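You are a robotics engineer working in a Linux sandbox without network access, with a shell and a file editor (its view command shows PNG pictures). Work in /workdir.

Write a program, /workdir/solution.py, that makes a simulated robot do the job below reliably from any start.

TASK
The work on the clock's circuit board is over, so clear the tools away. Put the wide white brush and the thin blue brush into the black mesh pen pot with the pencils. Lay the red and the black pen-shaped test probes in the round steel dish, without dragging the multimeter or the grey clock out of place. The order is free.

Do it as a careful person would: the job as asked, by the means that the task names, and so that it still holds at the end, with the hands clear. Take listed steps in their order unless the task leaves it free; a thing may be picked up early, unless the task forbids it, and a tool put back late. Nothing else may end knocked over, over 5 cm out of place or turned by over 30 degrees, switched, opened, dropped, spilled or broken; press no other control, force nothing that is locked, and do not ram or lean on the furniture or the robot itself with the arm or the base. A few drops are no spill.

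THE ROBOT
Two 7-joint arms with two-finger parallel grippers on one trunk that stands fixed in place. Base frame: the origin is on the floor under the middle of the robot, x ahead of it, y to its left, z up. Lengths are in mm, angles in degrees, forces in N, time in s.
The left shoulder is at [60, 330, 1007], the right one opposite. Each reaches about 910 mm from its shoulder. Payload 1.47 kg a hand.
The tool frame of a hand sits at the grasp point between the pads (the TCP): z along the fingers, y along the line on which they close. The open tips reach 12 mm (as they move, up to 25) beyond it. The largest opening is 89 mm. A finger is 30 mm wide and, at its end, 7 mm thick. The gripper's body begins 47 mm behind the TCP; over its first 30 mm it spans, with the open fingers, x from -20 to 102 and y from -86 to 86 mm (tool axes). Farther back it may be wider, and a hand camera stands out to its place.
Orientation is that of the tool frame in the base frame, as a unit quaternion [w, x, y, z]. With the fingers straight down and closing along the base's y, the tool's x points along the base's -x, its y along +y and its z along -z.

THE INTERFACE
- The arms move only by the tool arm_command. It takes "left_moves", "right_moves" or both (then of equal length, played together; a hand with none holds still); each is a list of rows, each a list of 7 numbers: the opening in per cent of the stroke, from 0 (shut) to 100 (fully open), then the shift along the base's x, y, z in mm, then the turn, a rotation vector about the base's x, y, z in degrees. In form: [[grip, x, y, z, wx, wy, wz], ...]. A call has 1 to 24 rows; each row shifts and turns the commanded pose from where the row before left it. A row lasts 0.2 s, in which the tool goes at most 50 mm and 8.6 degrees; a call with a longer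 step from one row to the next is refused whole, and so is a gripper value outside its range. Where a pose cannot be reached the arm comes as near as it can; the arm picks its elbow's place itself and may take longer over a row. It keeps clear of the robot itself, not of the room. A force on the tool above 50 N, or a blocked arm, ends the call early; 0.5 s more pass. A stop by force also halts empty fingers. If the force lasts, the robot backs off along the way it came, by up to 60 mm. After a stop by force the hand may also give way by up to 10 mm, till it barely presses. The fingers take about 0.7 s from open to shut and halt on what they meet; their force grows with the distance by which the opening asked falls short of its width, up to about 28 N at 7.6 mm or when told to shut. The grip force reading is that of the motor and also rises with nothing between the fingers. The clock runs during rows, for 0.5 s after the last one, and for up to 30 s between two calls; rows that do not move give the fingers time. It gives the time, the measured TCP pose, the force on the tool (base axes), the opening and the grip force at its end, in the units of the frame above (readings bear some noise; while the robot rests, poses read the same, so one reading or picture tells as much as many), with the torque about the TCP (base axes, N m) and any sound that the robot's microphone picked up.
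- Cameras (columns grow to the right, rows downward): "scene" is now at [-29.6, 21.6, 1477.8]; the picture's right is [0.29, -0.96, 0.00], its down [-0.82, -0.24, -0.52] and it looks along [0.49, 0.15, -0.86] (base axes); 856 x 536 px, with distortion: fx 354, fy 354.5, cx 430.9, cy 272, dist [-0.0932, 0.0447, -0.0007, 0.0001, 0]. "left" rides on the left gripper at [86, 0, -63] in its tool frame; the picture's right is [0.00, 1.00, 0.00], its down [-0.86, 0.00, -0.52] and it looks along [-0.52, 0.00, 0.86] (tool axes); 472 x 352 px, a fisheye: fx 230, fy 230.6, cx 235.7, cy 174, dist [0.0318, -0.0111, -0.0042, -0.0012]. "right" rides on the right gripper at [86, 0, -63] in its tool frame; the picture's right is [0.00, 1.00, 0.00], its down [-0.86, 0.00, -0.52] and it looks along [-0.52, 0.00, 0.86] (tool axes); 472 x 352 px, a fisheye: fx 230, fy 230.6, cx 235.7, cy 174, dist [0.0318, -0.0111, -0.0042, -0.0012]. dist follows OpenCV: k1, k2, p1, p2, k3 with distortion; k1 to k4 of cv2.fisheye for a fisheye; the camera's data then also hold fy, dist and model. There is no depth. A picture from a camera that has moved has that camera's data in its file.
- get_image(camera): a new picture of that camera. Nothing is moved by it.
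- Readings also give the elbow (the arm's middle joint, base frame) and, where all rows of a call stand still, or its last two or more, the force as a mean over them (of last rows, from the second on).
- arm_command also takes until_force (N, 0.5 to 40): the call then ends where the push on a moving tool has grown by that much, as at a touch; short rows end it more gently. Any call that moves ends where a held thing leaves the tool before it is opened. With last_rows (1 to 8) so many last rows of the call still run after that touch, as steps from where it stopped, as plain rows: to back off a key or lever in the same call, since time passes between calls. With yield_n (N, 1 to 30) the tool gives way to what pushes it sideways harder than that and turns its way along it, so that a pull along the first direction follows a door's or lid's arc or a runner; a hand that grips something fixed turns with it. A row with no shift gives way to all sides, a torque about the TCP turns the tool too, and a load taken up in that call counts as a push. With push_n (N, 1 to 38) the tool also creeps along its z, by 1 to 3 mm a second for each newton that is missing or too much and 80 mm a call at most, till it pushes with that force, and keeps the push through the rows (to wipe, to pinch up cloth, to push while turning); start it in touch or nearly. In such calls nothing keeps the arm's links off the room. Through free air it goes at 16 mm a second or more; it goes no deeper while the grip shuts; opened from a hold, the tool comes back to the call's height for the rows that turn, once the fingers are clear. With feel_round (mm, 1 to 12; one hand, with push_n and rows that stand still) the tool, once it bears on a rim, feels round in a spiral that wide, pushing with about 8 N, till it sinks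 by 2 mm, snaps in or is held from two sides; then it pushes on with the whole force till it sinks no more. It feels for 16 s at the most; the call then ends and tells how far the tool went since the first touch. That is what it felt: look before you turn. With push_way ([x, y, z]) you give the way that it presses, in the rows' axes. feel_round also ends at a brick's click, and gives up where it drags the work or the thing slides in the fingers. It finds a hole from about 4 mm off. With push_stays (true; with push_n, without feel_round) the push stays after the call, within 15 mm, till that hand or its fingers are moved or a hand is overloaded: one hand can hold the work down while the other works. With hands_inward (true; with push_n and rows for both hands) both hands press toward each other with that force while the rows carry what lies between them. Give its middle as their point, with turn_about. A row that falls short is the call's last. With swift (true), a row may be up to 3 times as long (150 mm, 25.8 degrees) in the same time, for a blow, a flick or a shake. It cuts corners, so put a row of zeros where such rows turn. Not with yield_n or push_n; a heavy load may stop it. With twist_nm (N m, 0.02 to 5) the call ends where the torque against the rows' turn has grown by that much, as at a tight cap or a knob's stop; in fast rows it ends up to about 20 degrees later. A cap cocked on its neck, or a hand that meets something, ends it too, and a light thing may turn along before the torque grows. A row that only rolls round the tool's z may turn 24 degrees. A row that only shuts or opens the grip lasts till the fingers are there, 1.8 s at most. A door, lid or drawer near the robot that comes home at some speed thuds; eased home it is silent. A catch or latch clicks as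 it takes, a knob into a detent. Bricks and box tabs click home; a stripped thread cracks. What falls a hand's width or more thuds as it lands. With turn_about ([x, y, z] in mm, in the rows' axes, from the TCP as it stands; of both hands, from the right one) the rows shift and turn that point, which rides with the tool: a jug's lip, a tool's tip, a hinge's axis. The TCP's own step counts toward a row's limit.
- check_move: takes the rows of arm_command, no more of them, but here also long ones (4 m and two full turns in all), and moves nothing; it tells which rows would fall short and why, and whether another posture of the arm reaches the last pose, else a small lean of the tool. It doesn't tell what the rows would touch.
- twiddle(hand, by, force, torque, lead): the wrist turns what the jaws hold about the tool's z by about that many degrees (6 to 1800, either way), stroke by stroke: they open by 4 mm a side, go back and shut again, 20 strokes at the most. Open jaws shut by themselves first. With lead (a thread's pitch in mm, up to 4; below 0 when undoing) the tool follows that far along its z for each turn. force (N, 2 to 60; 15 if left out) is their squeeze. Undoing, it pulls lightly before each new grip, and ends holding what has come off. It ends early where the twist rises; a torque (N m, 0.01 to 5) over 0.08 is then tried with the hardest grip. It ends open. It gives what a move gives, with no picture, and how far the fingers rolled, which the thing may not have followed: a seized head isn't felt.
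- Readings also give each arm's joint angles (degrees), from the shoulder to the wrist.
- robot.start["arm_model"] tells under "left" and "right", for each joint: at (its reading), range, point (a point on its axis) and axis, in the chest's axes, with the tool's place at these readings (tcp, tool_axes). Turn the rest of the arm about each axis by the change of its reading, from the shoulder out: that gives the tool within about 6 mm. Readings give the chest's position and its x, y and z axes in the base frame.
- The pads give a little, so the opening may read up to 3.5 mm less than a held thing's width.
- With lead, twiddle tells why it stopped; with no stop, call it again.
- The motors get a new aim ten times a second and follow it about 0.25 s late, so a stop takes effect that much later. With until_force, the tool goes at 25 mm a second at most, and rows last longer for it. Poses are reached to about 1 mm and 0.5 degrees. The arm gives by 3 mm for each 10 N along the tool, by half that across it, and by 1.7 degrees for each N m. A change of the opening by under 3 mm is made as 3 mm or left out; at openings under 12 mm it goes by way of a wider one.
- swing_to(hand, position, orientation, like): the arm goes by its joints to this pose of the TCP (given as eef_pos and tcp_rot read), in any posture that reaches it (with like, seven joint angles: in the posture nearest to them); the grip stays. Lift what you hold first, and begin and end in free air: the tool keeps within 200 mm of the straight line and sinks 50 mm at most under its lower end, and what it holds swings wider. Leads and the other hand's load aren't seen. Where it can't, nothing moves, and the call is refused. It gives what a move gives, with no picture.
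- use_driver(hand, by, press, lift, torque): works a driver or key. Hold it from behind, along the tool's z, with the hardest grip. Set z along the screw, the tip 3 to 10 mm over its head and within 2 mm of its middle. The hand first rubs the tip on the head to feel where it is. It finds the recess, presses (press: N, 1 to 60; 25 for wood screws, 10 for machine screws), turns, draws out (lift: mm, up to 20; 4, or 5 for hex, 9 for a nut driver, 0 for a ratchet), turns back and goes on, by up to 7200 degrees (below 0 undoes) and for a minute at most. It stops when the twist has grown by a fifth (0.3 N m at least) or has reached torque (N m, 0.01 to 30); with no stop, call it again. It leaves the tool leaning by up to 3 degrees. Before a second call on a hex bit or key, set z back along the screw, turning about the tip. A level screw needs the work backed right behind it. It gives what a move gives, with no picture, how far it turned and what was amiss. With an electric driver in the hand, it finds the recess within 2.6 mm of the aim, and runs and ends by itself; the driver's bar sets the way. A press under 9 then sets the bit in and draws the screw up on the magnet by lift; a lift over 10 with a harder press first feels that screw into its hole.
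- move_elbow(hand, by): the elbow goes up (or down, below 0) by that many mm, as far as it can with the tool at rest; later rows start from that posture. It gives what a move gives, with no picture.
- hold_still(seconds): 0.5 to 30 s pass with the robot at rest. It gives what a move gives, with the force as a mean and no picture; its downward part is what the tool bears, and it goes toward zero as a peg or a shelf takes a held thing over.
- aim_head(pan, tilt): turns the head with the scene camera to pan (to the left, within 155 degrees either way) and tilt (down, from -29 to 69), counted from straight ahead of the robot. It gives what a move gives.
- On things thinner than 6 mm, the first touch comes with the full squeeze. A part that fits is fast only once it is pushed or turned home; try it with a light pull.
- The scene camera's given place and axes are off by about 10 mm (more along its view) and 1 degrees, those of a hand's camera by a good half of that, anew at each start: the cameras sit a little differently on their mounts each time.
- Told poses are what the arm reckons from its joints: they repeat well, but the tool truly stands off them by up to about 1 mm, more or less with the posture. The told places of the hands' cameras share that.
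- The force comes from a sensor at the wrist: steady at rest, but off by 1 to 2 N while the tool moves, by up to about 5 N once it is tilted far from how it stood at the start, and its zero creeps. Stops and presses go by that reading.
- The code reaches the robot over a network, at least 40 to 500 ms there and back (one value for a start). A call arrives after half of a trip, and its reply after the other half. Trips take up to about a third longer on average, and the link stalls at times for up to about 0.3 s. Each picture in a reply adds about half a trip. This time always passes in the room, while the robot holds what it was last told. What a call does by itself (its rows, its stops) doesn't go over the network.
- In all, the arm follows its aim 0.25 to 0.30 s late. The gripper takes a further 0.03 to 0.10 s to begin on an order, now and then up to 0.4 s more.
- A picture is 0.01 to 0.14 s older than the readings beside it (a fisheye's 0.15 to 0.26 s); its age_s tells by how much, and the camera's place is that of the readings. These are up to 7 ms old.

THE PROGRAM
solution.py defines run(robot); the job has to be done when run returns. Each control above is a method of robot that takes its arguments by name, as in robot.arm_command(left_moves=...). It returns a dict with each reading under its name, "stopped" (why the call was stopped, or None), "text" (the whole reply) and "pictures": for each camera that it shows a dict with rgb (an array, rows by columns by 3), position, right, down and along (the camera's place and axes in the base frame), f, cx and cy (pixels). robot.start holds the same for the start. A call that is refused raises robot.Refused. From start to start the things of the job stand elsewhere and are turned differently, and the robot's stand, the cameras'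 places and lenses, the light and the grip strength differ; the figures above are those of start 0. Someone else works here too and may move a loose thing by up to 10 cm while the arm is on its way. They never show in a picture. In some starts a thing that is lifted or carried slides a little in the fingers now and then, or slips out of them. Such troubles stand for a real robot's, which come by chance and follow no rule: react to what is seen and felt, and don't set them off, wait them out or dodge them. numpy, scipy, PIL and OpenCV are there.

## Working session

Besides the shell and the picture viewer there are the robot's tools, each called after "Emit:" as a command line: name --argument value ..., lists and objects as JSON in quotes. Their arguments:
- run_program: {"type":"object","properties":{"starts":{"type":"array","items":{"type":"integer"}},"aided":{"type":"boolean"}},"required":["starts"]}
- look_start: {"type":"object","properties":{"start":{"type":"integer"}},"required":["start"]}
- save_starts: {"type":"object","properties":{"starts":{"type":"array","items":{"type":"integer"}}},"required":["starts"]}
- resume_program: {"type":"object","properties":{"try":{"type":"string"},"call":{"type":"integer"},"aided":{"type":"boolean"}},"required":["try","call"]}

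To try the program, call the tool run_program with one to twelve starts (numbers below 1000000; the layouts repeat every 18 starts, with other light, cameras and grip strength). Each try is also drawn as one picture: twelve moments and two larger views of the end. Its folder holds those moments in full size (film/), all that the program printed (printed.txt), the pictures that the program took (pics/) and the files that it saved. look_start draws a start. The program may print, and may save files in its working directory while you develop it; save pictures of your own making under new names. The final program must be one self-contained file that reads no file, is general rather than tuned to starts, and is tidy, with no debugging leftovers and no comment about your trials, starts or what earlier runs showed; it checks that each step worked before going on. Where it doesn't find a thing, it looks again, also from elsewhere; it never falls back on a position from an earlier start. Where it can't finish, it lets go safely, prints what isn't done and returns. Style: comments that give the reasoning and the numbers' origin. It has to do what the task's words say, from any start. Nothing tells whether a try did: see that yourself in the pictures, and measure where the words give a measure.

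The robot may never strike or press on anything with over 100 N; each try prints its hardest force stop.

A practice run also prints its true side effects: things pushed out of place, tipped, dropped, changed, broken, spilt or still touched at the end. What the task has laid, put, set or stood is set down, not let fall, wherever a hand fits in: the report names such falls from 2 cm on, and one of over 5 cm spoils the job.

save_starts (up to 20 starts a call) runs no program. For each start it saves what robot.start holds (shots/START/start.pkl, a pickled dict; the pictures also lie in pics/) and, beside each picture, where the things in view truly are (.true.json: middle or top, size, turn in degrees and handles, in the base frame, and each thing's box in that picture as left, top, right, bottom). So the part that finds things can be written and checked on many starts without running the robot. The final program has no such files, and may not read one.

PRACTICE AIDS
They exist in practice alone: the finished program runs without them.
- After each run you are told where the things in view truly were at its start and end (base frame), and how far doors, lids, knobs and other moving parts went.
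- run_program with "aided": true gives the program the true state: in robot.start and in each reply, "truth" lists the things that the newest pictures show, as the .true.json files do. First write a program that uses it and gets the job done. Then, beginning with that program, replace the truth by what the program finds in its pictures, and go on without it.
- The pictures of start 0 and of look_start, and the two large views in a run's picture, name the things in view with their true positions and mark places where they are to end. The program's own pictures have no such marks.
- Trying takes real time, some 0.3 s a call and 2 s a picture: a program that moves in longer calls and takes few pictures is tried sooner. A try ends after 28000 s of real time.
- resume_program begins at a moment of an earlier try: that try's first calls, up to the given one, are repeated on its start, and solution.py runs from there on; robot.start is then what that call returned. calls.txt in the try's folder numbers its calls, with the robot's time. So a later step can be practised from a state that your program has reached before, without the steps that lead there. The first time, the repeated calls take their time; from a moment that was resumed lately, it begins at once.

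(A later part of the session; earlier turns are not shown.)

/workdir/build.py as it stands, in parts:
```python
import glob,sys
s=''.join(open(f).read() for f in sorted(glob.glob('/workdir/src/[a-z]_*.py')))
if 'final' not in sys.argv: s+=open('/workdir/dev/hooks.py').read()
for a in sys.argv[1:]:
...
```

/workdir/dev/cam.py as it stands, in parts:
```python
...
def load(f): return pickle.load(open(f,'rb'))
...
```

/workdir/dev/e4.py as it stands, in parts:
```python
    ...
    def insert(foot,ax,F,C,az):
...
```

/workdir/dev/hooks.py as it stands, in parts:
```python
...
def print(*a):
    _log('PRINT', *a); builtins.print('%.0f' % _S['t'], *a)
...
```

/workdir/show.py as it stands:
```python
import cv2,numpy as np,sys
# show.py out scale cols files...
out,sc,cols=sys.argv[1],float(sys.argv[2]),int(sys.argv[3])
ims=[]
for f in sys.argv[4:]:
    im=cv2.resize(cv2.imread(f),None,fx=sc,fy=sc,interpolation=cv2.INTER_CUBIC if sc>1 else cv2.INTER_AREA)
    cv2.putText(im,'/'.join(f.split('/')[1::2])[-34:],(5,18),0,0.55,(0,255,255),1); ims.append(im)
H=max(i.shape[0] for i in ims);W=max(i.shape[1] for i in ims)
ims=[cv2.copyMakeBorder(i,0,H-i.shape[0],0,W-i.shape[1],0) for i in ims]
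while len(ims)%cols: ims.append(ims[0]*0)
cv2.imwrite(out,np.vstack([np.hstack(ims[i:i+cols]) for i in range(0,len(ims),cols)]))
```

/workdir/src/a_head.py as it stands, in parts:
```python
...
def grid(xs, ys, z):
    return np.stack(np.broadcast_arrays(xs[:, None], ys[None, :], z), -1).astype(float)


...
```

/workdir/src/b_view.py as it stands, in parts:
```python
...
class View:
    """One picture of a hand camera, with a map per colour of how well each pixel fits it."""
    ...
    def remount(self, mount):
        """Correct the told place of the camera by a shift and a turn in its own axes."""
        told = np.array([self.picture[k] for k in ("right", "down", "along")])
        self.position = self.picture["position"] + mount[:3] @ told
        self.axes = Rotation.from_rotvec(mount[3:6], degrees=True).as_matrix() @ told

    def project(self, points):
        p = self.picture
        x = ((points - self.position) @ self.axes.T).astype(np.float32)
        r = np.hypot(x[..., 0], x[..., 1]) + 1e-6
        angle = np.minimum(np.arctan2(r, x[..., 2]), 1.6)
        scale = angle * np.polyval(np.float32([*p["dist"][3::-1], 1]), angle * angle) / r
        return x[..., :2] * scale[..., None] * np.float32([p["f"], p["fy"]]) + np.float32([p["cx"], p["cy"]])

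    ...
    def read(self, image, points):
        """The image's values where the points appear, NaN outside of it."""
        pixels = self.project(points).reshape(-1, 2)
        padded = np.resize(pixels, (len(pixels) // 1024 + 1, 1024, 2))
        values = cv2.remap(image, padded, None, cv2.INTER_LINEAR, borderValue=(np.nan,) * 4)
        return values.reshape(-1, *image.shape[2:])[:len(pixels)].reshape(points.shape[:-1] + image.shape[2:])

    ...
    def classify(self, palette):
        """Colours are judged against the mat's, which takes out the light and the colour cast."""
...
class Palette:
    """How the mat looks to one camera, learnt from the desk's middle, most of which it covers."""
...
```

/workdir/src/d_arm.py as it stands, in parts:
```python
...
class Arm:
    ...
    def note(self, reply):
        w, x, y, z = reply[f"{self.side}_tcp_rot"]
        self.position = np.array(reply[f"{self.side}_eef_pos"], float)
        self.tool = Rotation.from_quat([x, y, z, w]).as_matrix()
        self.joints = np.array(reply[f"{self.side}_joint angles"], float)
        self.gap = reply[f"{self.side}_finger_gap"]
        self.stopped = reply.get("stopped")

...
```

View /workdir/runs/008_start0/film.png

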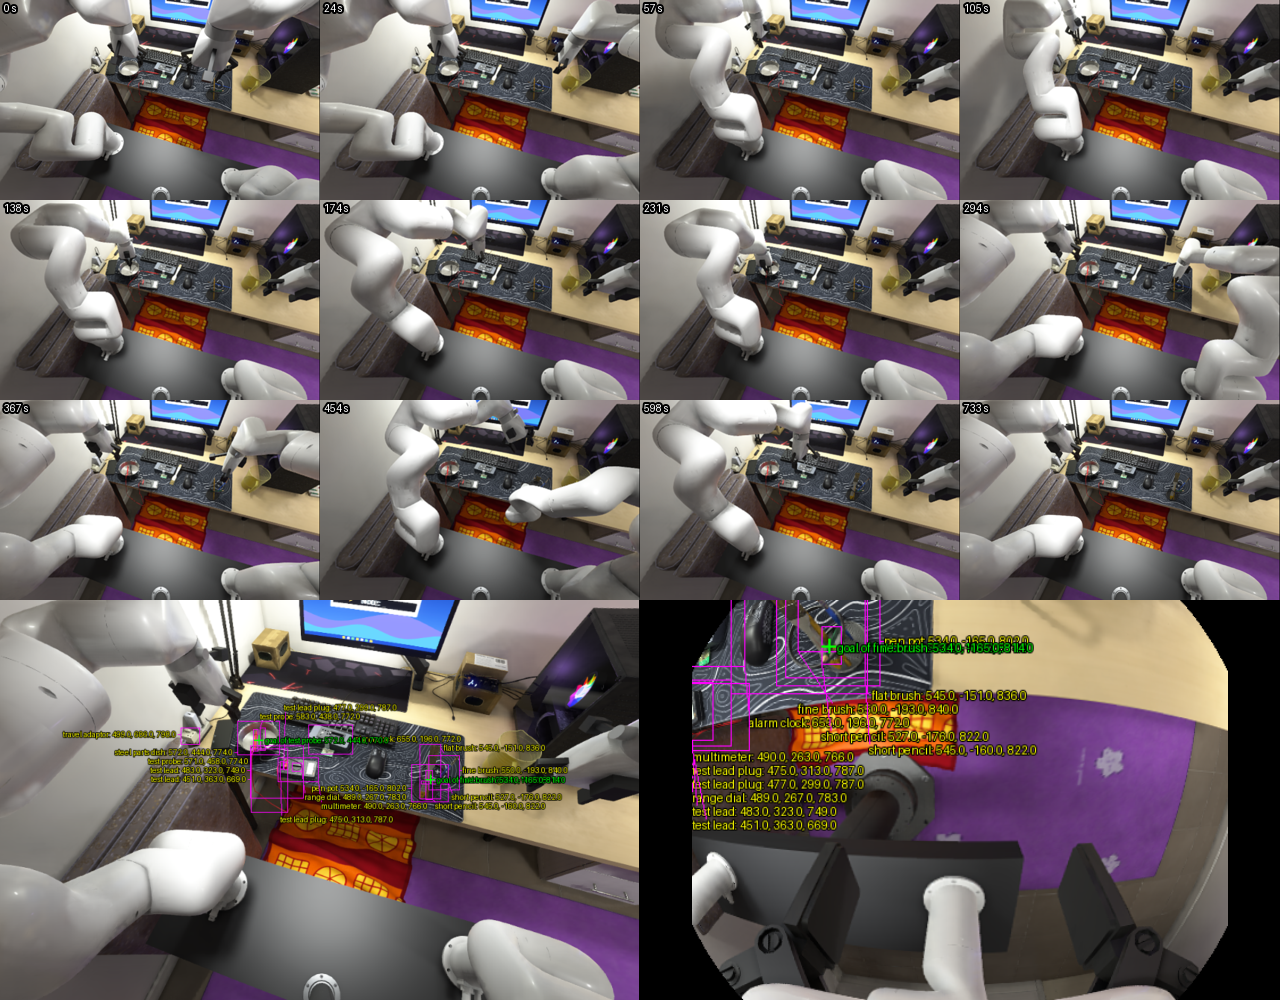

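```bash
cd /workdir && cut -c1-260 runs/008_start0/log.txt | head -150
```

```text
    4 look p000 right cam [ 500.4  -59.6 1090.5] flat b[629, 106, 774]y171t12 pen po[534, -165, 802]y-149t0 fine b[641, -207, 756]y88t30 test p[607, 271, 759]y-88t1 steel [572, 444, 774]y-84t0 test p[739, 515, 759]y97t2 multim[490, 263, 766]y-172t0 short [542,
    8 look p001 right cam [ 600.8 -109.7 1070.4]  (2s)
   13 look p002 right cam [ 721.1 -130.1 1070.4]  (2s)
   16 look p003 right cam [ 660.6   39.9 1040.2]  (2s)
   20 look p004 right cam [ 540.9  -70.3 1070.2]  (2s)
   24 look p005 right cam [ 580.6 -300.6 1060.1]  (2s)
   24 calib [1.48, 5.17, 7.01, 0.24, 0.09, 0.17] 752.7 0.24
   34 look p006 left cam [ 510.2  330.6 1080.3]  (2s)
   37 look p007 left cam [ 620.1  460.6 1030.1]  (3s)
   42 look p008 left cam [ 759.8  481.  1020. ]  (3s)
   46 look p009 left cam [ 700.2  281.5 1020.3]  (2s)
   52 look p010 left cam [ 559.9  260.8 1030.7]  (3s)
   58 look p011 left cam [ 619.9  541.4 1039.3]  (3s)
   58 calib [-3.55, 0.77, 0.38, -0.05, -0.45, -0.29] 752.5 0.28
   63 find_home dish True [571.9 444.  752.6] sc 0.74 n6  (1s)
   63 find_stick black probe [740.3 513.5 758.1] [-12  99   0] sc 0.61 home False (5s)
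   63 find_home dish True [571.9 444.  752.6] sc 0.74 n6  (1s)
   63 find_stick red probe [607.2 271.8 758.1] [   3 -100    0] sc 0.84 home False (4s)
   63 find_home pot True [ 534.8 -165.1  752.6] sc 0.69 n6 yellow pencil [ 540.7 -156.6  819.3] [48 29 83] sc 0.89 green pencil [ 528.6 -173.6  819.3] [-47 -27  84] sc 0.74 (3s)
   63 find_stick blue brush [ 642.8 -207.8  755.6] [  3 100   0] sc 0.85 home False (5s)
   63 find_home pot True [ 534.8 -165.1  752.6] sc 0.69 n6 yellow pencil [ 540.7 -156.6  819.3] [48 29 83] sc 0.89 green pencil [ 528.6 -173.6  819.3] [-47 -27  84] sc 0.74 (3s)
   63 find_stick white brush [631.1 106.2 776.1] [-96  16 -22] sc 0.59 home False (5s)
   63 survey floor 752.6 edges 450.0 -304.0 596.0 (96s)
   94 look p012 left cam [ 796.   421.9 1028.4]  (3s)
   99 look p013 left cam [ 636.6  483.9 1028.9]  (3s)
  106 look p014 left cam [ 736.6  624.9 1027. ]  (2s)
  106 find_home dish True [572.9 445.6 752.6] sc 0.85 n3  (0s)
  106 find_stick black probe [740.2 511.4 758.1] [-13  99   0] sc 0.68 home False (2s)
  106 choose_grip left dish cost 13 grip 0 s -10 [741.5 501.5 777.6] z [   0.    0. -100.] x [-13.  99.   0.] q [-14  57   0  46   0  75  83] (3s)
  114 jaws left [714.2 541.4 964.4] q [-19  39  -1  64   8  68  41] gap 22.0 F [-0.6, -0.2, -0.2]   (6s)
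  117 look p015 left cam [726.9 586.2 926. ]  (2s)
  117   seen black probe [739.7 513.7 758.1] [-13  99   0] sc 0.91 apart 2.4
  118 follow left [741.1 503.3 862.8] q [-13  57  -1  46   0  76  82] gap 22.0 F [-0.3, -0.1, 0.1]   (1s)
  122 feel to [741.  503.8 797.6] left [741.4 503.3 796.3] q [-13  61  -1  51   1  67  82] gap 22.0 F [-0.7, -0.2, 0.0]   (3s)
  123 look p016 left cam [726.9 588.3 860. ]  (3s)
  123   seen black probe [739.9 514.1 758.1] [-13  99   0] sc 0.95 apart 0.4
  125 follow left [740.7 504.  796.2] q [-13  60  -1  53   1  66  82] gap 22.0 F [-0.4, -0.2, -0.3]   (1s)
  127 feel to [741.2 504.2 783.6] left [741.6 504.4 784.3] q [-13  61  -1  53   1  65  82] gap 22.0 F [-0.3, 0.0, -0.2]   (1s)
  128 feel to [741.2 504.2 771.6] left [741.1 504.8 778.5] q [-13  61  -1  53   1  64  82] gap 22.0 F [-0.5, -0.1, 0.6] stopped in row 5 (left hand): the force on t (2s)
  130 follow left [740.7 504.9 779.5] q [-13  61  -1  53   1  64  82] gap 22.0 F [-0.5, -0.1, -0.4]   (2s)
  131 jaws left [740.8 504.9 779.5] q [-13  61  -1  53   1  64  82] gap 9.1 F [-0.4, -0.3, -0.1]   (3s)
  133 follow left [741.5 504.9 865.5] q [-13  57  -1  47   1  75  82] gap 9.1 F [-0.4, -0.2, -0.1]   (12s)
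  133 pick_up held [ 9.3  0.  21.4] [100.   0.   0.] (39s)
  138 follow left [571.  428.2 853.2] q [-20  17   9 114  -4  48  22] gap 9.1 F [-0.2, -0.1, -0.2]   (20s)
  139 look p017 left cam [643.4 474.8 916.2] test p[605, 271, 759]y-89t19 test p[580, 433, 833]y30t4 (5s)
  139 find_home dish True [573.  444.6 752.6] sc 0.96 n1  (0s)
  142 follow left [572.4 428.8 854.5] q [-20  17  10 114  -3  48  21] gap 9.1 F [0.1, -0.2, 0.0]   (4s)
  145 feel to [572.  427.9 805.5] left [572.3 427.3 805.2] q [-19  22   9 115  -4  41  22] gap 9.1 F [1.1, 0.9, 1.1]   (13s)
  148 feel to [572.  427.9 781.5] left [572.6 427.9 794.2] q [-19  24   8 116  -5  40  22] gap 9.1 F [1.1, 1.0, 1.1] stopped in row 8 (left hand): the force on the  (12s)
  148 lower True cost 2 z [   0.    0. -100.] x [87. 50.  0.] off [0.6 0.  0.7] black probe [580.6 432.3 772.7] [87 49  0] sc 0.00 (24s)
  149 jaws left [571.8 427.9 794.4] q [-19  24   8 116  -5  40  22] gap 21.7 F [0.0, -0.2, -0.1]   (3s)
  151 follow left [571.5 427.3 869.5] q [-19  16   9 113  -3  50  21] gap 21.7 F [-0.6, -0.1, 0.0]   (2s)
  156 look p018 left cam [ 631.1  337.1 1028.2] test p[607, 271, 759]y-88t2 test p[584, 434, 773]y28t18 (2s)
  162 look p019 left cam [ 476.1  410.5 1028.8]  (2s)
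  168 look p020 left cam [ 585.5  543.8 1026.7]  (2s)
  168 find_home dish True [571.9 444.2 752.6] sc 0.76 n3  (0s)
  168 find_stick black probe [568.9 428.1 773.8] [-89 -44  12] sc 0.41 home True (3s)
  175 look p021 left cam [ 625.5  167.4 1028.9]  (2s)
  182 look p022 left cam [ 495.7  281.1 1026.4]  (2s)
  187 look p023 left cam [ 642.7  376.1 1027.9]  (2s)
  187 find_home dish True [571.8 443.5 752.6] sc 0.69 n3  (0s)
  187 find_stick red probe [607.5 271.9 758.1] [   3 -100    0] sc 0.86 home False (2s)
  187 choose_grip left dish cost 28 grip 6 s -22 [606.8 293.9 777.6] z [   0.    0. -100.] x [   3. -100.    0.] q [  3  21   0 107   0  51 -84] (4s)
  196 jaws left [607.9 295.8 966.9] q [  4  13  -2 100   3  63  62] gap 22.0 F [-0.3, 0.0, 0.0]   (7s)
  202 look p024 left cam [613.8 208.9 925.5]  (2s)
  202   seen red probe [606.6 273.3 758.1] [   3 -100    0] sc 0.91 apart 1.8
  203 follow left [605.3 295.3 862.7] q [  2  21   1 107   0  51 -84] gap 22.0 F [-0.3, -0.4, -0.2]   (1s)
  207 feel to [605.9 295.3 797.6] left [605.6 295.2 796.8] q [  2  27   1 110   0  42 -84] gap 22.0 F [0.0, -0.2, -0.1]   (4s)
  208 look p025 left cam [611.3 211.1 860.6]  (3s)
  208   seen red probe [606.2 274.1 758.1] [   3 -100    0] sc 0.82 apart 1.0
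  210 follow left [605.6 296.3 797.2] q [  2  27   1 110   0  42 -84] gap 22.0 F [-0.2, -0.3, 0.1]   (1s)
  211 feel to [605.6 296.1 783.6] left [605.5 296.1 783.3] q [  2  28   1 110   0  40 -84] gap 22.0 F [-0.2, -0.1, 0.0]   (2s)
  213 feel to [605.6 296.1 771.6] left [605.8 296.1 778.5] q [  2  29   1 110  -1  40 -84] gap 22.0 F [-0.4, -0.2, 0.2] stopped in row 4 (left hand): the force on t (5s)
  214 follow left [605.6 295.7 779.4] q [  2  29   1 110  -1  40 -84] gap 22.0 F [-0.5, 0.1, 0.1]   (2s)
  216 jaws left [605.7 295.7 779.4] q [  2  29   1 110  -1  40 -84] gap 9.1 F [0.0, -0.3, 0.1]   (3s)
  218 follow left [605.7 296.1 865.4] q [  1  20   2 107  -1  52 -84] gap 9.1 F [-0.2, 0.0, -0.6]   (10s)
  218 pick_up held [21.5  0.  21.4] [100.   0.   0.] (45s)
  224 follow left [546.2 449.6 852.7] q [  2  14 -17 119   5  46   2] gap 9.1 F [0.0, -0.2, -0.1]   (41s)
  225 look p026 left cam [624.8 482.9 916.4] test p[570, 458, 832]y20t2 test p[583, 438, 772]y29t22 (5s)
  225 find_home dish True [571.4 442.6 752.6] sc 0.97 n1  (0s)
  228 follow left [546.8 448.3 853.9] q [  2  14 -16 119   5  46   2] gap 9.1 F [-0.4, -0.1, -0.2]   (7s)
  231 feel to [546.3 448.4 805.4] left [546.  448.3 804.8] q [  1  19 -15 121   8  39   0] gap 9.1 F [0.8, 0.0, 0.6]   (20s)
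  233 feel to [546.3 448.4 781.4] left [547.  448.5 795.5] q [  1  21 -15 121   8  38   0] gap 9.1 F [1.4, 0.3, 0.1] stopped in row 7 (left hand): the force on the  (17s)
  233 lower True cost 14 z [   0.    0. -100.] x [94. 34.  0.] off [0.7 0.1 2.1] red probe [567.3 455.9 774.2] [94 35  0] sc 0.00 (37s)
  235 jaws left [546.2 448.2 796. ] q [  1  21 -15 121   8  38   0] gap 21.7 F [-0.2, 0.1, 0.0]   (6s)
  237 follow left [545.6 449.1 870.4] q [  2  12 -16 118   4  49   3] gap 21.7 F [-0.4, -0.3, -0.2]   (3s)
  242 look p027 left cam [ 618.2  332.  1028. ] test p[571, 458, 774]y21t2 test p[583, 438, 772]y29t23 (2s)
  246 swing True want [ -20    0    0  118   17   57 -162] left [528.8 456.1 962.2] q [  -5    0  -15  119   17   57 -162] gap 88.5 F [-0.5, 0.0, -0.2]   (4s)
  247 look p028 left cam [ 463.6  405.2 1028.4]  (3s)
  253 swing True want [-16   1   0 117   7  54  42] left [547.6 455.1 965.6] q [ -2   1 -14 117   8  54  42] gap 88.5 F [-0.3, -0.3, -0.1]   (5s)
  254 look p029 left cam [ 572.3  538.6 1027.2]  (2s)
  254 find_home dish True [571.8 444.5 752.6] sc 0.72 n3  (0s)
  254 find_stick black probe [569.4 435.4 781.7] [-87 -50  -4] sc 0.33 home True (3s)
  254 find_stick red probe [570.5 458.  773.3] [93 36 -3] sc 0.73 home True (3s)
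  266 look p030 right cam [ 685.7 -303.3 1024. ]  (2s)
  272 look p031 right cam [ 543.3 -231.7 1024.6]  (2s)
  277 look p032 right cam [ 650.2 -105.8 1024.6]  (2s)
  277 find_home pot True [ 535.8 -165.4  752.6] sc 0.73 n3 yellow pencil [ 542.7 -155.9  822.6] [48 25 84] sc 0.78 green pencil [ 529.2 -173.8  819.3] [-49 -29  82] sc 0.77 (1s)
  277 find_stick blue brush [ 642.5 -207.5  755.6] [  3 100   0] sc 0.92 home False (2s)
  277 choose_grip right pot cost 25 grip 4 s 46 [ 644.9 -161.6  778.7] z [  -7.    0. -100.] x [  3. 100.  -0.] q [ 15  35   0  83   1  64 -73] (3s)
  286 jaws right [ 639.5 -185.2  967.2] q [ 15  24  -1  85  -2  69 -66] gap 18.6 F [0.3, -0.5, 0.3]   (7s)
  288 look p033 right cam [653.5 -83.9 923.2]  (2s)
  288   seen blue brush [ 642.1 -207.1  755.6] [  4 100   0] sc 0.72 apart 1.8
  290 follow right [ 645.7 -161.2  863.4] q [ 14  35   1  83   0  64 -71] gap 18.6 F [0.9, -0.2, 0.3]   (1s)
  294 feel to [ 645.2 -161.2  798.7] right [ 645.5 -160.5  799. ] q [ 14  40   2  86   0  56 -71] gap 18.6 F [0.1, -0.1, 0.3]   (4s)
  295 look p034 right cam [655.1 -83.2 858.8]  (3s)
  295   seen blue brush [ 642.  -209.8  755.6] [  2 100   0] sc 0.84 apart 3.2
  296 follow right [ 644.  -164.7  798.8] q [ 13  39   2  88   0  55 -73] gap 18.6 F [0.1, 0.1, 0.1]   (1s)
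  298 feel to [ 644.2 -163.9  784.7] right [ 644.2 -163.3  784. ] q [ 13  41   2  88   0  54 -73] gap 18.6 F [0.1, 0.0, 0.4]   (2s)
  300 feel to [ 644.2 -163.9  772.7] right [ 644.4 -163.7  778.9] q [ 13  41   2  88   0  53 -72] gap 18.6 F [0.0, -0.3, 0.9] stopped in row 6 (right hand): the force  (2s)
  301 follow right [ 644.3 -163.8  778.8] q [ 13  41   2  88   0  53 -72] gap 18.6 F [0.6, -0.2, 0.6]   (1s)
  302 jaws right [ 644.3 -163.8  779.1] q [ 13  41   2  88   0  53 -72] gap 5.3 F [0.5, -0.1, 0.9]   (2s)
  305 follow right [ 644.3 -163.7  864.3] q [ 13  35   2  84   0  64 -72] gap 5.3 F [0.5, -0.3, 0.6]   (4s)
  305 pick_up held [-46.1   0.   23.4] [100.   0.   0.] (32s)
  313 follow right [ 551.  -233.1 1028.8] q [ -14    3   -1  139  103   84 -137] gap 5.3 F [0.1, 0.3, -0.5]   (12s)
  314 look p035 right cam [ 527.5 -294.1 1102.6] fine b[560, -207, 988]y-61t96 (3s)
  322 look p036 left cam [ 378.3   18.  1101.2]  (3s)
  326 look p037 left cam [ 532.    75.7 1102.2]  (3s)
  326 find_home pot True [ 533.9 -163.1  752.6] sc 0.69 n2 yellow pencil [ 540.4 -155.8  819.2] [49 28 83] sc 0.81 green pencil [ 528.4 -170.7  819.7] [-48 -28  83] sc 0.78 (1s)
  326   seen blue brush [ 560.  -205.8  986. ] [  8 -12  99] sc 0.65 apart 5.6
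  326 see_in_hand [-45.3  -0.8  24.8] [100.   1.   0.] world blue brush [ 560.  -205.8  986. ] [  8 -12  99] sc 0.00 (0s)
  330 follow right [ 548.4 -231.1 1028. ] q [ -14    2   -1  140  104   84 -138] gap 5.3 F [0.1, -0.2, -0.2]   (2s)
  337 feel to [ 539.3 -215.8  894.8] right [ 540.  -214.4  895.5] q [ -14   24    0  138  106   89 -157] gap 5.3 F [0.4, -0.2, -0.4]   (10s)
  340 feel to [ 537.7 -213.   871. ] right [ 538.7 -213.9  881.8] q [ -14   26    0  137  106   90 -159] gap 5.3 F [0.2, 0.3, 0.4] stopped in row 10 (right hand): the  (4s)
  341 look p038 left cam [ 532.    75.7 1102.2] fine b[548, -189, 841]y-65t96 (3s)
  341 find_home pot True [ 535.6 -163.4  752.6] sc 0.64 n1  (0s)
  341 lower True cost 1 z [51. 86.  7.] x [  5. -11.  99.] off [ 0.2  0.5 -1.1] blue brush [ 548.5 -187.   838.8] [  6 -12  99] sc 0.00 (17s)
  343 jaws right [ 538.7 -214.   881.8] q [ -14   26    0  137  106   90 -158] gap 17.9 F [0.1, 0.1, 0.1]   (3s)
  345 follow right [ 510.4 -261.4  877.5] q [ -19   26   -5  139   98   94 -159] gap 17.9 F [0.4, -0.1, -0.2]   (2s)
  346 follow right [ 510.4 -261.1  952.4] q [ -18   11   -5  144   98   91 -149] gap 17.9 F [0.4, -0.3, -0.4]   (2s)
  359 look p039 right cam [ 600.1 -282.6 1022. ] fine b[550, -193, 840]y-66t98 (2s)
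  364 look p040 right cam [ 450.6 -219.3 1023.8]  (2s)
  369 look p041 right cam [ 546.6  -85.3 1024.5]  (2s)
  369 find_home pot True [ 535.4 -165.2  752.6] sc 0.71 n3 yellow pencil [ 541.3 -156.2  819.3] [48 29 83] sc 0.83 green pencil [ 529.2 -173.7  819.3] [-46 -29  84] sc 0.69 (1s)
  369 find_stick blue brush [ 550.6 -192.3  838.1] [  6 -16  98] sc 0.76 home True (2s)
  376 look p042 right cam [ 711.7   37.2 1023.6]  (2s)
  382 look p043 right cam [ 551.8   40.7 1024.4]  (2s)
  387 look p044 right cam [ 591.4  199.5 1025.1]  (2s)
  387 find_stick white brush [632.  106.2 776. ] [-96  15 -23] sc 0.68 home False (3s)
  387 choose_grip right pot cost 72 grip 23 s 49 [580.1 112.  784.6] z [ 37.   8. -92.] x [ 92. -16.  36.] q [ 42  34   0  92 -19  35  65] (3s)
  395 jaws right [595.9 122.  965.1] q [ 41  43   0  57  -8  71 -41] gap 38.8 F [0.1, 0.1, 0.4]   (6s)
  400 look p045 right cam [629.8  92.6 952.7]  (2s)
  400   seen white brush [628.9 106.2 775.3] [-96  16 -23] sc 0.74 apart 3.4
  401 follow right [578.  112.2 869.7] q [ 43  34   0  92 -19  35  65] gap 38.8 F [0.3, -0.5, 0.4]   (1s)
  405 feel to [577.1 112.6 804.6] right [575.4 112.5 805.4] q [ 44  40  -2  94 -21  28  69] gap 38.8 F [0.4, 0.3, 0.4]   (3s)
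  406 look p046 right cam [625.1  93.  888.7]  (2s)
  406   seen white brush [631.3 105.7 775.9] [-96  15 -23] sc 0.77 apart 2.6
  408 follow right [579.9 112.5 805.5] q [ 44  40  -2  93 -21  27  68] gap 38.8 F [-0.2, 0.1, 0.6]   (1s)
  410 feel to [579.5 111.9 790.6] right [579.6 111.7 790.4] q [ 44  42  -3  93 -21  25  69] gap 38.8 F [0.3, 0.3, 0.5]   (2s)
  412 feel to [579.5 111.9 778.6] right [579.4 111.7 784.2] q [ 44  42  -3  93 -21  25  69] gap 38.8 F [0.4, -0.2, 1.1] stopped in row 5 (right hand): the force on  (2s)
```

```bash
cd /workdir && cut -c1-240 runs/008_start0/log.txt | sed -n '151,230p' | grep -v "look p.*\]  ("; python show.py v/a.png 1 3 runs/008_start0/pics/$(ls runs/008_start0/pics | grep png | sed -n '49p') ; ls runs/008_start0/pics | grep png | sed -n '45,62p' | tr '\n' ' '
```

```text
  413 follow right [579.5 111.4 784.9] q [ 44  42  -3  93 -21  25  69] gap 38.8 F [0.4, -0.2, 0.5]   (1s)
  414 jaws right [579.6 111.4 784.9] q [ 44  42  -3  93 -21  25  69] gap 27.0 F [0.1, 0.1, 0.2]   (2s)
  416 follow right [578.9 111.5 870.2] q [ 43  34   0  92 -18  35  65] gap 27.0 F [0.0, -0.1, -0.2]   (4s)
  416 pick_up held [44.8  0.  28. ] [-99.   0. -15.] (30s)
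  431 follow right [ 503.1 -136.1 1038.9] q [ 47 -10   0 143 -99  68 -46] gap 27.0 F [0.2, 0.7, -0.3]   (19s)
  432 look p047 right cam [ 438.6 -110.9  969.7] flat b[525, -144, 993]y174t92 (3s)
  438 look p048 left cam [ 531.2  115.7 1142.8] flat b[526, -144, 993]y174t92 (3s)
  443 find_home pot True [ 535.4 -163.1  752.6] sc 0.60 n2 yellow pencil [ 540.  -154.6  819.2] [47 31 82] sc 0.61 green pencil [ 527.1 -173.5  819.3] [-48 -29  83] sc 0.71 (1s)
  443   seen white brush [ 527.1 -144.2  990.4] [ -2   0 100] sc 0.25 apart 5.5
  443 see_in_hand [44.4  0.5 31.8] [-99.  -1. -15.] world white brush [ 527.1 -144.2  990.4] [ -2   0 100] sc 0.00 (0s)
  447 follow right [ 499.9 -133.5 1039.6] q [ 47 -10   1 143 -98  68 -48] gap 27.0 F [0.2, 0.7, 0.3]   (2s)
  454 feel to [ 500.5 -134.3  906.1] right [ 500.3 -133.   907.2] q [  47   10    2  143 -104   74  -26] gap 27.0 F [0.2, 1.0, 0.7]   (10s)
  457 feel to [ 500.6 -134.5  882.1] right [ 500.7 -134.   891.8] q [  47   13    2  143 -105   75  -24] gap 27.0 F [0.1, 0.9, 0.8] stopped in row 10 (right hand): the (4s)
  458 look p050 left cam [ 688.8   22.4 1099.8] flat b[522, -143, 846]y130t91 (4s)
  458 find_home pot True [ 535.8 -162.2  752.6] sc 0.52 n1  (0s)
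  458 lower True cost 30 z [ 93. -34. -15.] x [-14.   3. -99.] off [ 0.2  0.4 -2.3] white brush [ 524.  -143.1  843.3] [  0   1 100] sc 0.00 (18s)
  460 jaws right [ 500.7 -134.   891.8] q [  47   13    2  143 -105   75  -24] gap 40.3 F [0.0, 1.0, 0.5]   (3s)
  462 follow right [ 449.6 -115.8  899.6] q [ 51   9   7 146 -96  79 -25] gap 40.3 F [0.0, 1.4, 0.7]   (2s)
  464 follow right [ 449.1 -115.8  975. ] q [ 50  -4   8 148 -93  76 -37] gap 40.3 F [-0.3, 0.9, 0.6]   (1s)
  472 swing True want [ 10   2   0 115   5  56  50] right [ 548.7 -220.2  965.7] q [ 25   2 -14 115   6  57  50] gap 40.3 F [0.0, 0.0, 0.3]   (1s)
  475 look p051 right cam [ 601.1 -279.8 1024.4] flat b[545, -151, 836]y10t61 fine b[550, -193, 840]y-65t98 short [527, -176, 822]y-159t34 short [545, -160, 822]y-137t34 (2s)
  488 find_home pot True [ 534.6 -165.2  752.6] sc 0.64 n3 yellow pencil [ 542.3 -161.2  819.2] [57 22 79] sc 0.45 green pencil [ 527.6 -176.   823. ] [-46 -26  85] sc 0.60 (1s)
  488 find_stick blue brush [ 550.4 -192.4  837.7] [  7 -16  98] sc 0.69 home True (2s)
  488 find_stick None white brush (3s)
  509 find_home pot True [ 535.8 -165.4  752.6] sc 0.60 n3 yellow pencil [ 552.2 -157.6  832.7] [40  8 91] sc 0.37 green pencil [ 529.3 -175.3  819.3] [-50 -29  82] sc 0.69 (1s)
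  509 find_stick None white brush (3s)
  530 find_stick None white brush (3s)
  552 find_home dish True [571.4 443.9 752.6] sc 0.64 n3  (0s)
  552 find_stick white brush [458.6 215.8 772.1] [-97 -15 -18] sc 0.33 home False (4s)
  572 find_stick None white brush (2s)
  589 find_home dish True [571.8 444.5 752.6] sc 0.81 n3  (0s)
  589 find_stick white brush [498.  220.9 777.9] [94 26 22] sc 0.42 home False (4s)
  610 find_stick None white brush (2s)
  630 find_home pot True [ 535.8 -165.   752.6] sc 0.61 n3 yellow pencil [ 552.2 -157.3  832.7] [40  8 91] sc 0.38 green pencil [ 527.2 -176.3  822.6] [-49 -29  82] sc 0.67 (1s)
  630 find_stick None white brush (3s)
  650 find_stick None white brush (3s)
  672 find_home dish True [571.4 443.5 752.6] sc 0.64 n3  (0s)
  672 find_stick white brush [459.3 214.  772.7] [-96 -20 -18] sc 0.33 home False (3s)
  679 swing True want [ 19  -2   0 118   0  68 -83] left [470.8 190.2 966.5] q [  6  -2  12 118   0  69 -84] gap 88.5 F [-0.1, 0.1, -0.1]   (6s)
  692 find_stick None white brush (2s)
  708 find_home dish True [572.1 444.5 752.6] sc 0.79 n3  (0s)
  708 find_stick white brush [837.4 345.9 787. ] [-12 -99  10] sc 0.40 home False (3s)
219_right.png 222_right.png 225_right.png 229_right.png 233_right.png 237_right.png 251_right.png 255_left.png 258_left.png 266_left.png 276_right.png 280_right.png 285_right.png 288_right.png 292_right.png 295_right.png 298_right.png 301_right.png 
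```

```bash
cd /workdir && cat > dev/pv.py <<'E'
# usage: pv.py run out scale cols n1 n2 ...   (tiles the saved pkl pictures)
import sys,glob,pickle,cv2,numpy as np
run,out,sc,cols=sys.argv[1],sys.argv[2],float(sys.argv[3]),int(sys.argv[4])
d=glob.glob(f'/workdir/runs/{run}*')[0] if '_' not in run else f'/workdir/runs/{run}'
ims=[]
for n in sys.argv[5:]:
    p=pickle.load(open(glob.glob(f'{d}/p{int(n):03d}_*.pkl')[0],'rb'))
    im=cv2.resize(p['rgb'],None,fx=sc,fy=sc,interpolation=cv2.INTER_CUBIC if sc>1 else cv2.INTER_AREA)[...,::-1].copy()
    cv2.putText(im,n,(4,16),0,.55,(0,255,255),2); ims.append(im)
while len(ims)%cols: ims.append(ims[0]*0)
cv2.imwrite('/workdir/v/'+out,np.vstack([np.hstack(ims[i:i+cols]) for i in range(0,len(ims),cols)]))
E
python dev/pv.py 008 a.png 1 3 47 48 49 51 52 53 17 18 27
```

```text
(no output)
```

View /workdir/v/a.png

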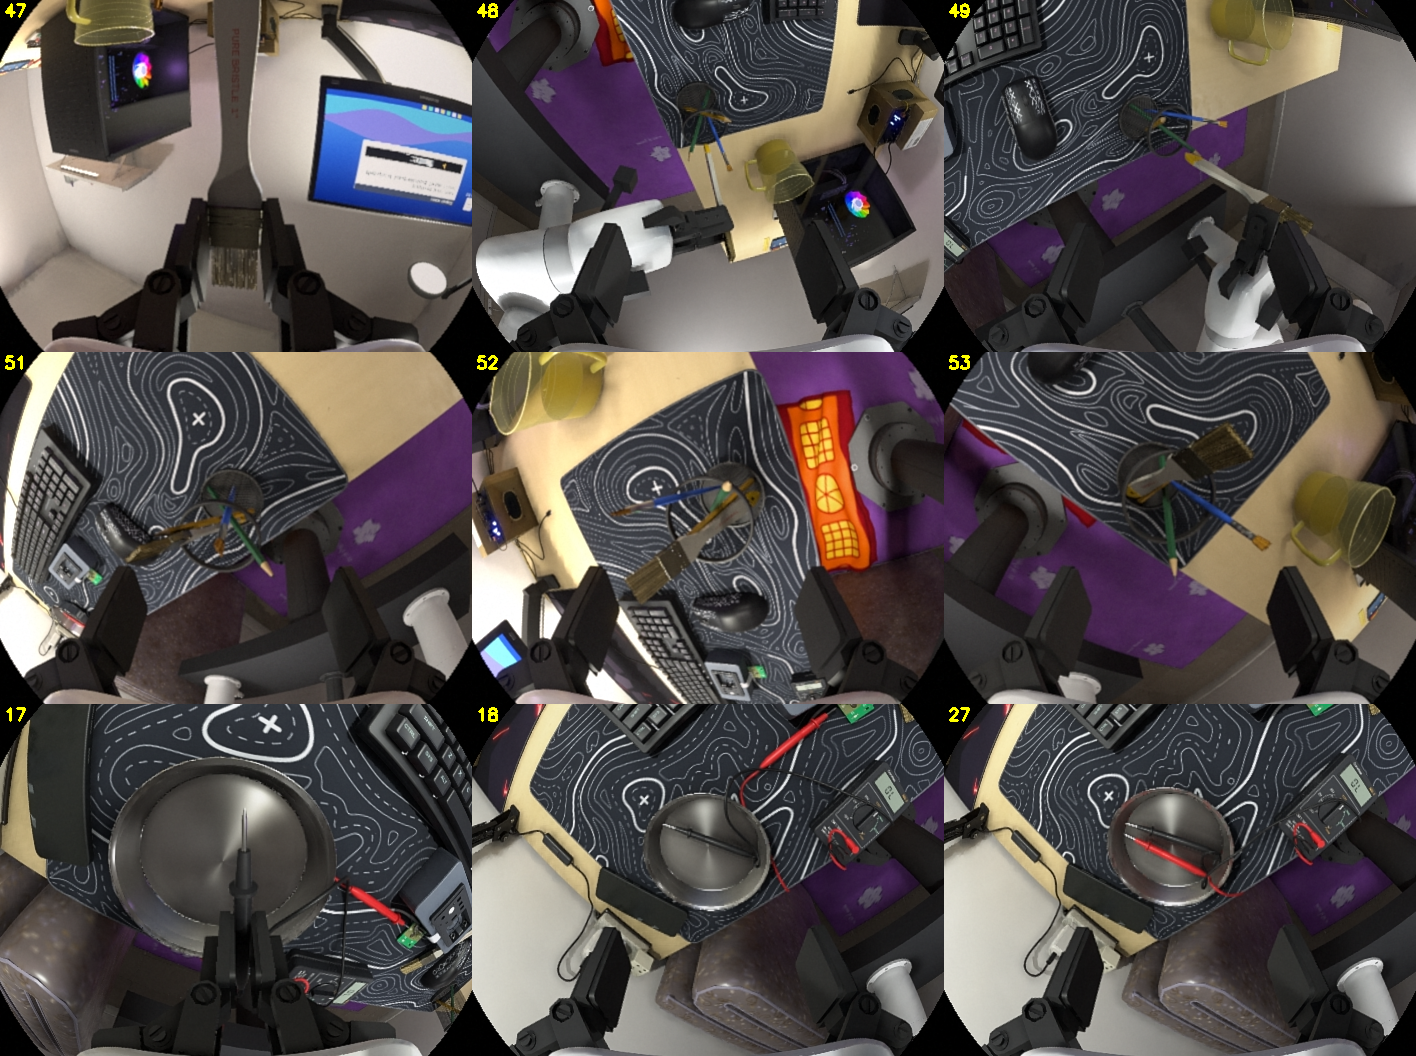

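```bash
cd /workdir && cat > dev/rn.py <<'E'
import sys,glob,pickle,os,time,re; sys.path.insert(0,'/workdir/dev')
for f in sorted(glob.glob('/workdir/src/[a-z]_*.py')): exec(compile(open(f).read(),f,'exec'))
np.set_printoptions(suppress=True,precision=2,linewidth=220)
def save(f,im): cv2.imwrite('/workdir/v/'+f,np.ascontiguousarray(np.clip(np.nan_to_num(im),0,255).astype(np.uint8)[...,::-1]))
def tile(ims,cols):
    ims=list(ims)
    while len(ims)%cols: ims.append(ims[0]*0)
    return np.vstack([np.hstack(ims[i:i+cols]) for i in range(0,len(ims),cols)])
def g3(m,a=255,b=0): return np.dstack([np.nan_to_num(m*a+b,nan=90),np.nan_to_num(m*a+b),np.nan_to_num(m*a+b)])
def st(s): return 'None' if s is None else f'{s.shape.name} {np.round(s.centre,1)} {np.round(s.axis*100).astype(int)} sc {s.score:.2f}'
class Run:
    def __init__(s,name):
        s.d=glob.glob(f'/workdir/runs/{name}*')[0] if '_' not in name else f'/workdir/runs/{name}'
        s.files=sorted(glob.glob(s.d+'/p[0-9]*.pkl')); s.log=open(s.d+'/log.txt').read()
        s.floor=float(re.search(r'survey floor ([\d.]+)',s.log).group(1)); s.pal={}; s.mount={}
        s.nsurvey=len(re.findall(r'look p',s.log[:s.log.index('survey floor')]))
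        for h in('right','left'):
            mine=[i for i,f in enumerate(s.files) if h in f]; later=[i for i in mine if i>=s.nsurvey]
            s.mount[h]=s.p(later[0])['mount'] if later else np.zeros(6)
            V=[s.raw(i) for i in mine if i<s.nsurvey]
            s.pal[h]=Palette(V,grid(np.arange(490,800,3),np.arange(-260,580,3),s.floor).reshape(-1,3))
    def p(s,i): return pickle.load(open(s.files[i],'rb'))
    def raw(s,i):
        p=s.p(i); t=p['state'];h=p['cam']; q=t[h+'_tcp_rot']
        v=View(p,np.array(t[h+'_eef_pos']),Rotation.from_quat([*q[1:],q[0]]).as_matrix(),t[h+'_finger_gap']); v.remount(s.mount[h]); return v
    def v(s,i):
        v=s.raw(i); v.classify(s.pal[v.picture['cam']]); return v
    def truth(s,i,name): return [t for t in s.p(i)['truth'] if name in t['name']]
def crop(v,im,c,half=60,sc=3):
    u=v.project(np.array(c,float)); M=np.float32([[sc,0,half*sc-u[0]*sc],[0,sc,half*sc-u[1]*sc]])
    return cv2.warpAffine(np.nan_to_num(im).astype(np.float32),M,(2*half*sc,)*2,flags=cv2.INTER_CUBIC)
E
cat > dev/u1.py <<'E'
from rn import *
R=Run('008'); ims=[]
print(R.truth(51,'flat'))
for i in (42,46,48,49,51,52,53):
    v=R.v(i); c=R.truth(i,'flat')[0]['centre']; pal=R.pal[v.picture['cam']]
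    ims.append([crop(v,x,c,80,2) for x in (v.rgb*pal.gains*1.3,g3(v.maps['white']),g3(v.maps['yellow']),g3(v.maps['dull'],120,60))])
    print(i,pal.level)
save('a.png',np.hstack([np.vstack(x) for x in ims])[::,::]*1.0)
E
cd dev && python u1.py && python -c "
import cv2; im=cv2.imread('/workdir/v/a.png'); cv2.imwrite('/workdir/v/a.png',cv2.resize(im,None,fx=.7,fy=.7,interpolation=cv2.INTER_AREA))"
```

```text
[{'name': 'flat brush', 'centre': [545.0, -151.0, 836.0], 'size': [178.0, 27.0, 8.0], 'yaw': 10.0, 'tilt': 61, 'foot_top_z': [755.0, 916.0]}]
42 57.338364
46 57.338364
48 53.612392
49 53.612392
51 57.338364
52 57.338364
53 57.338364
```

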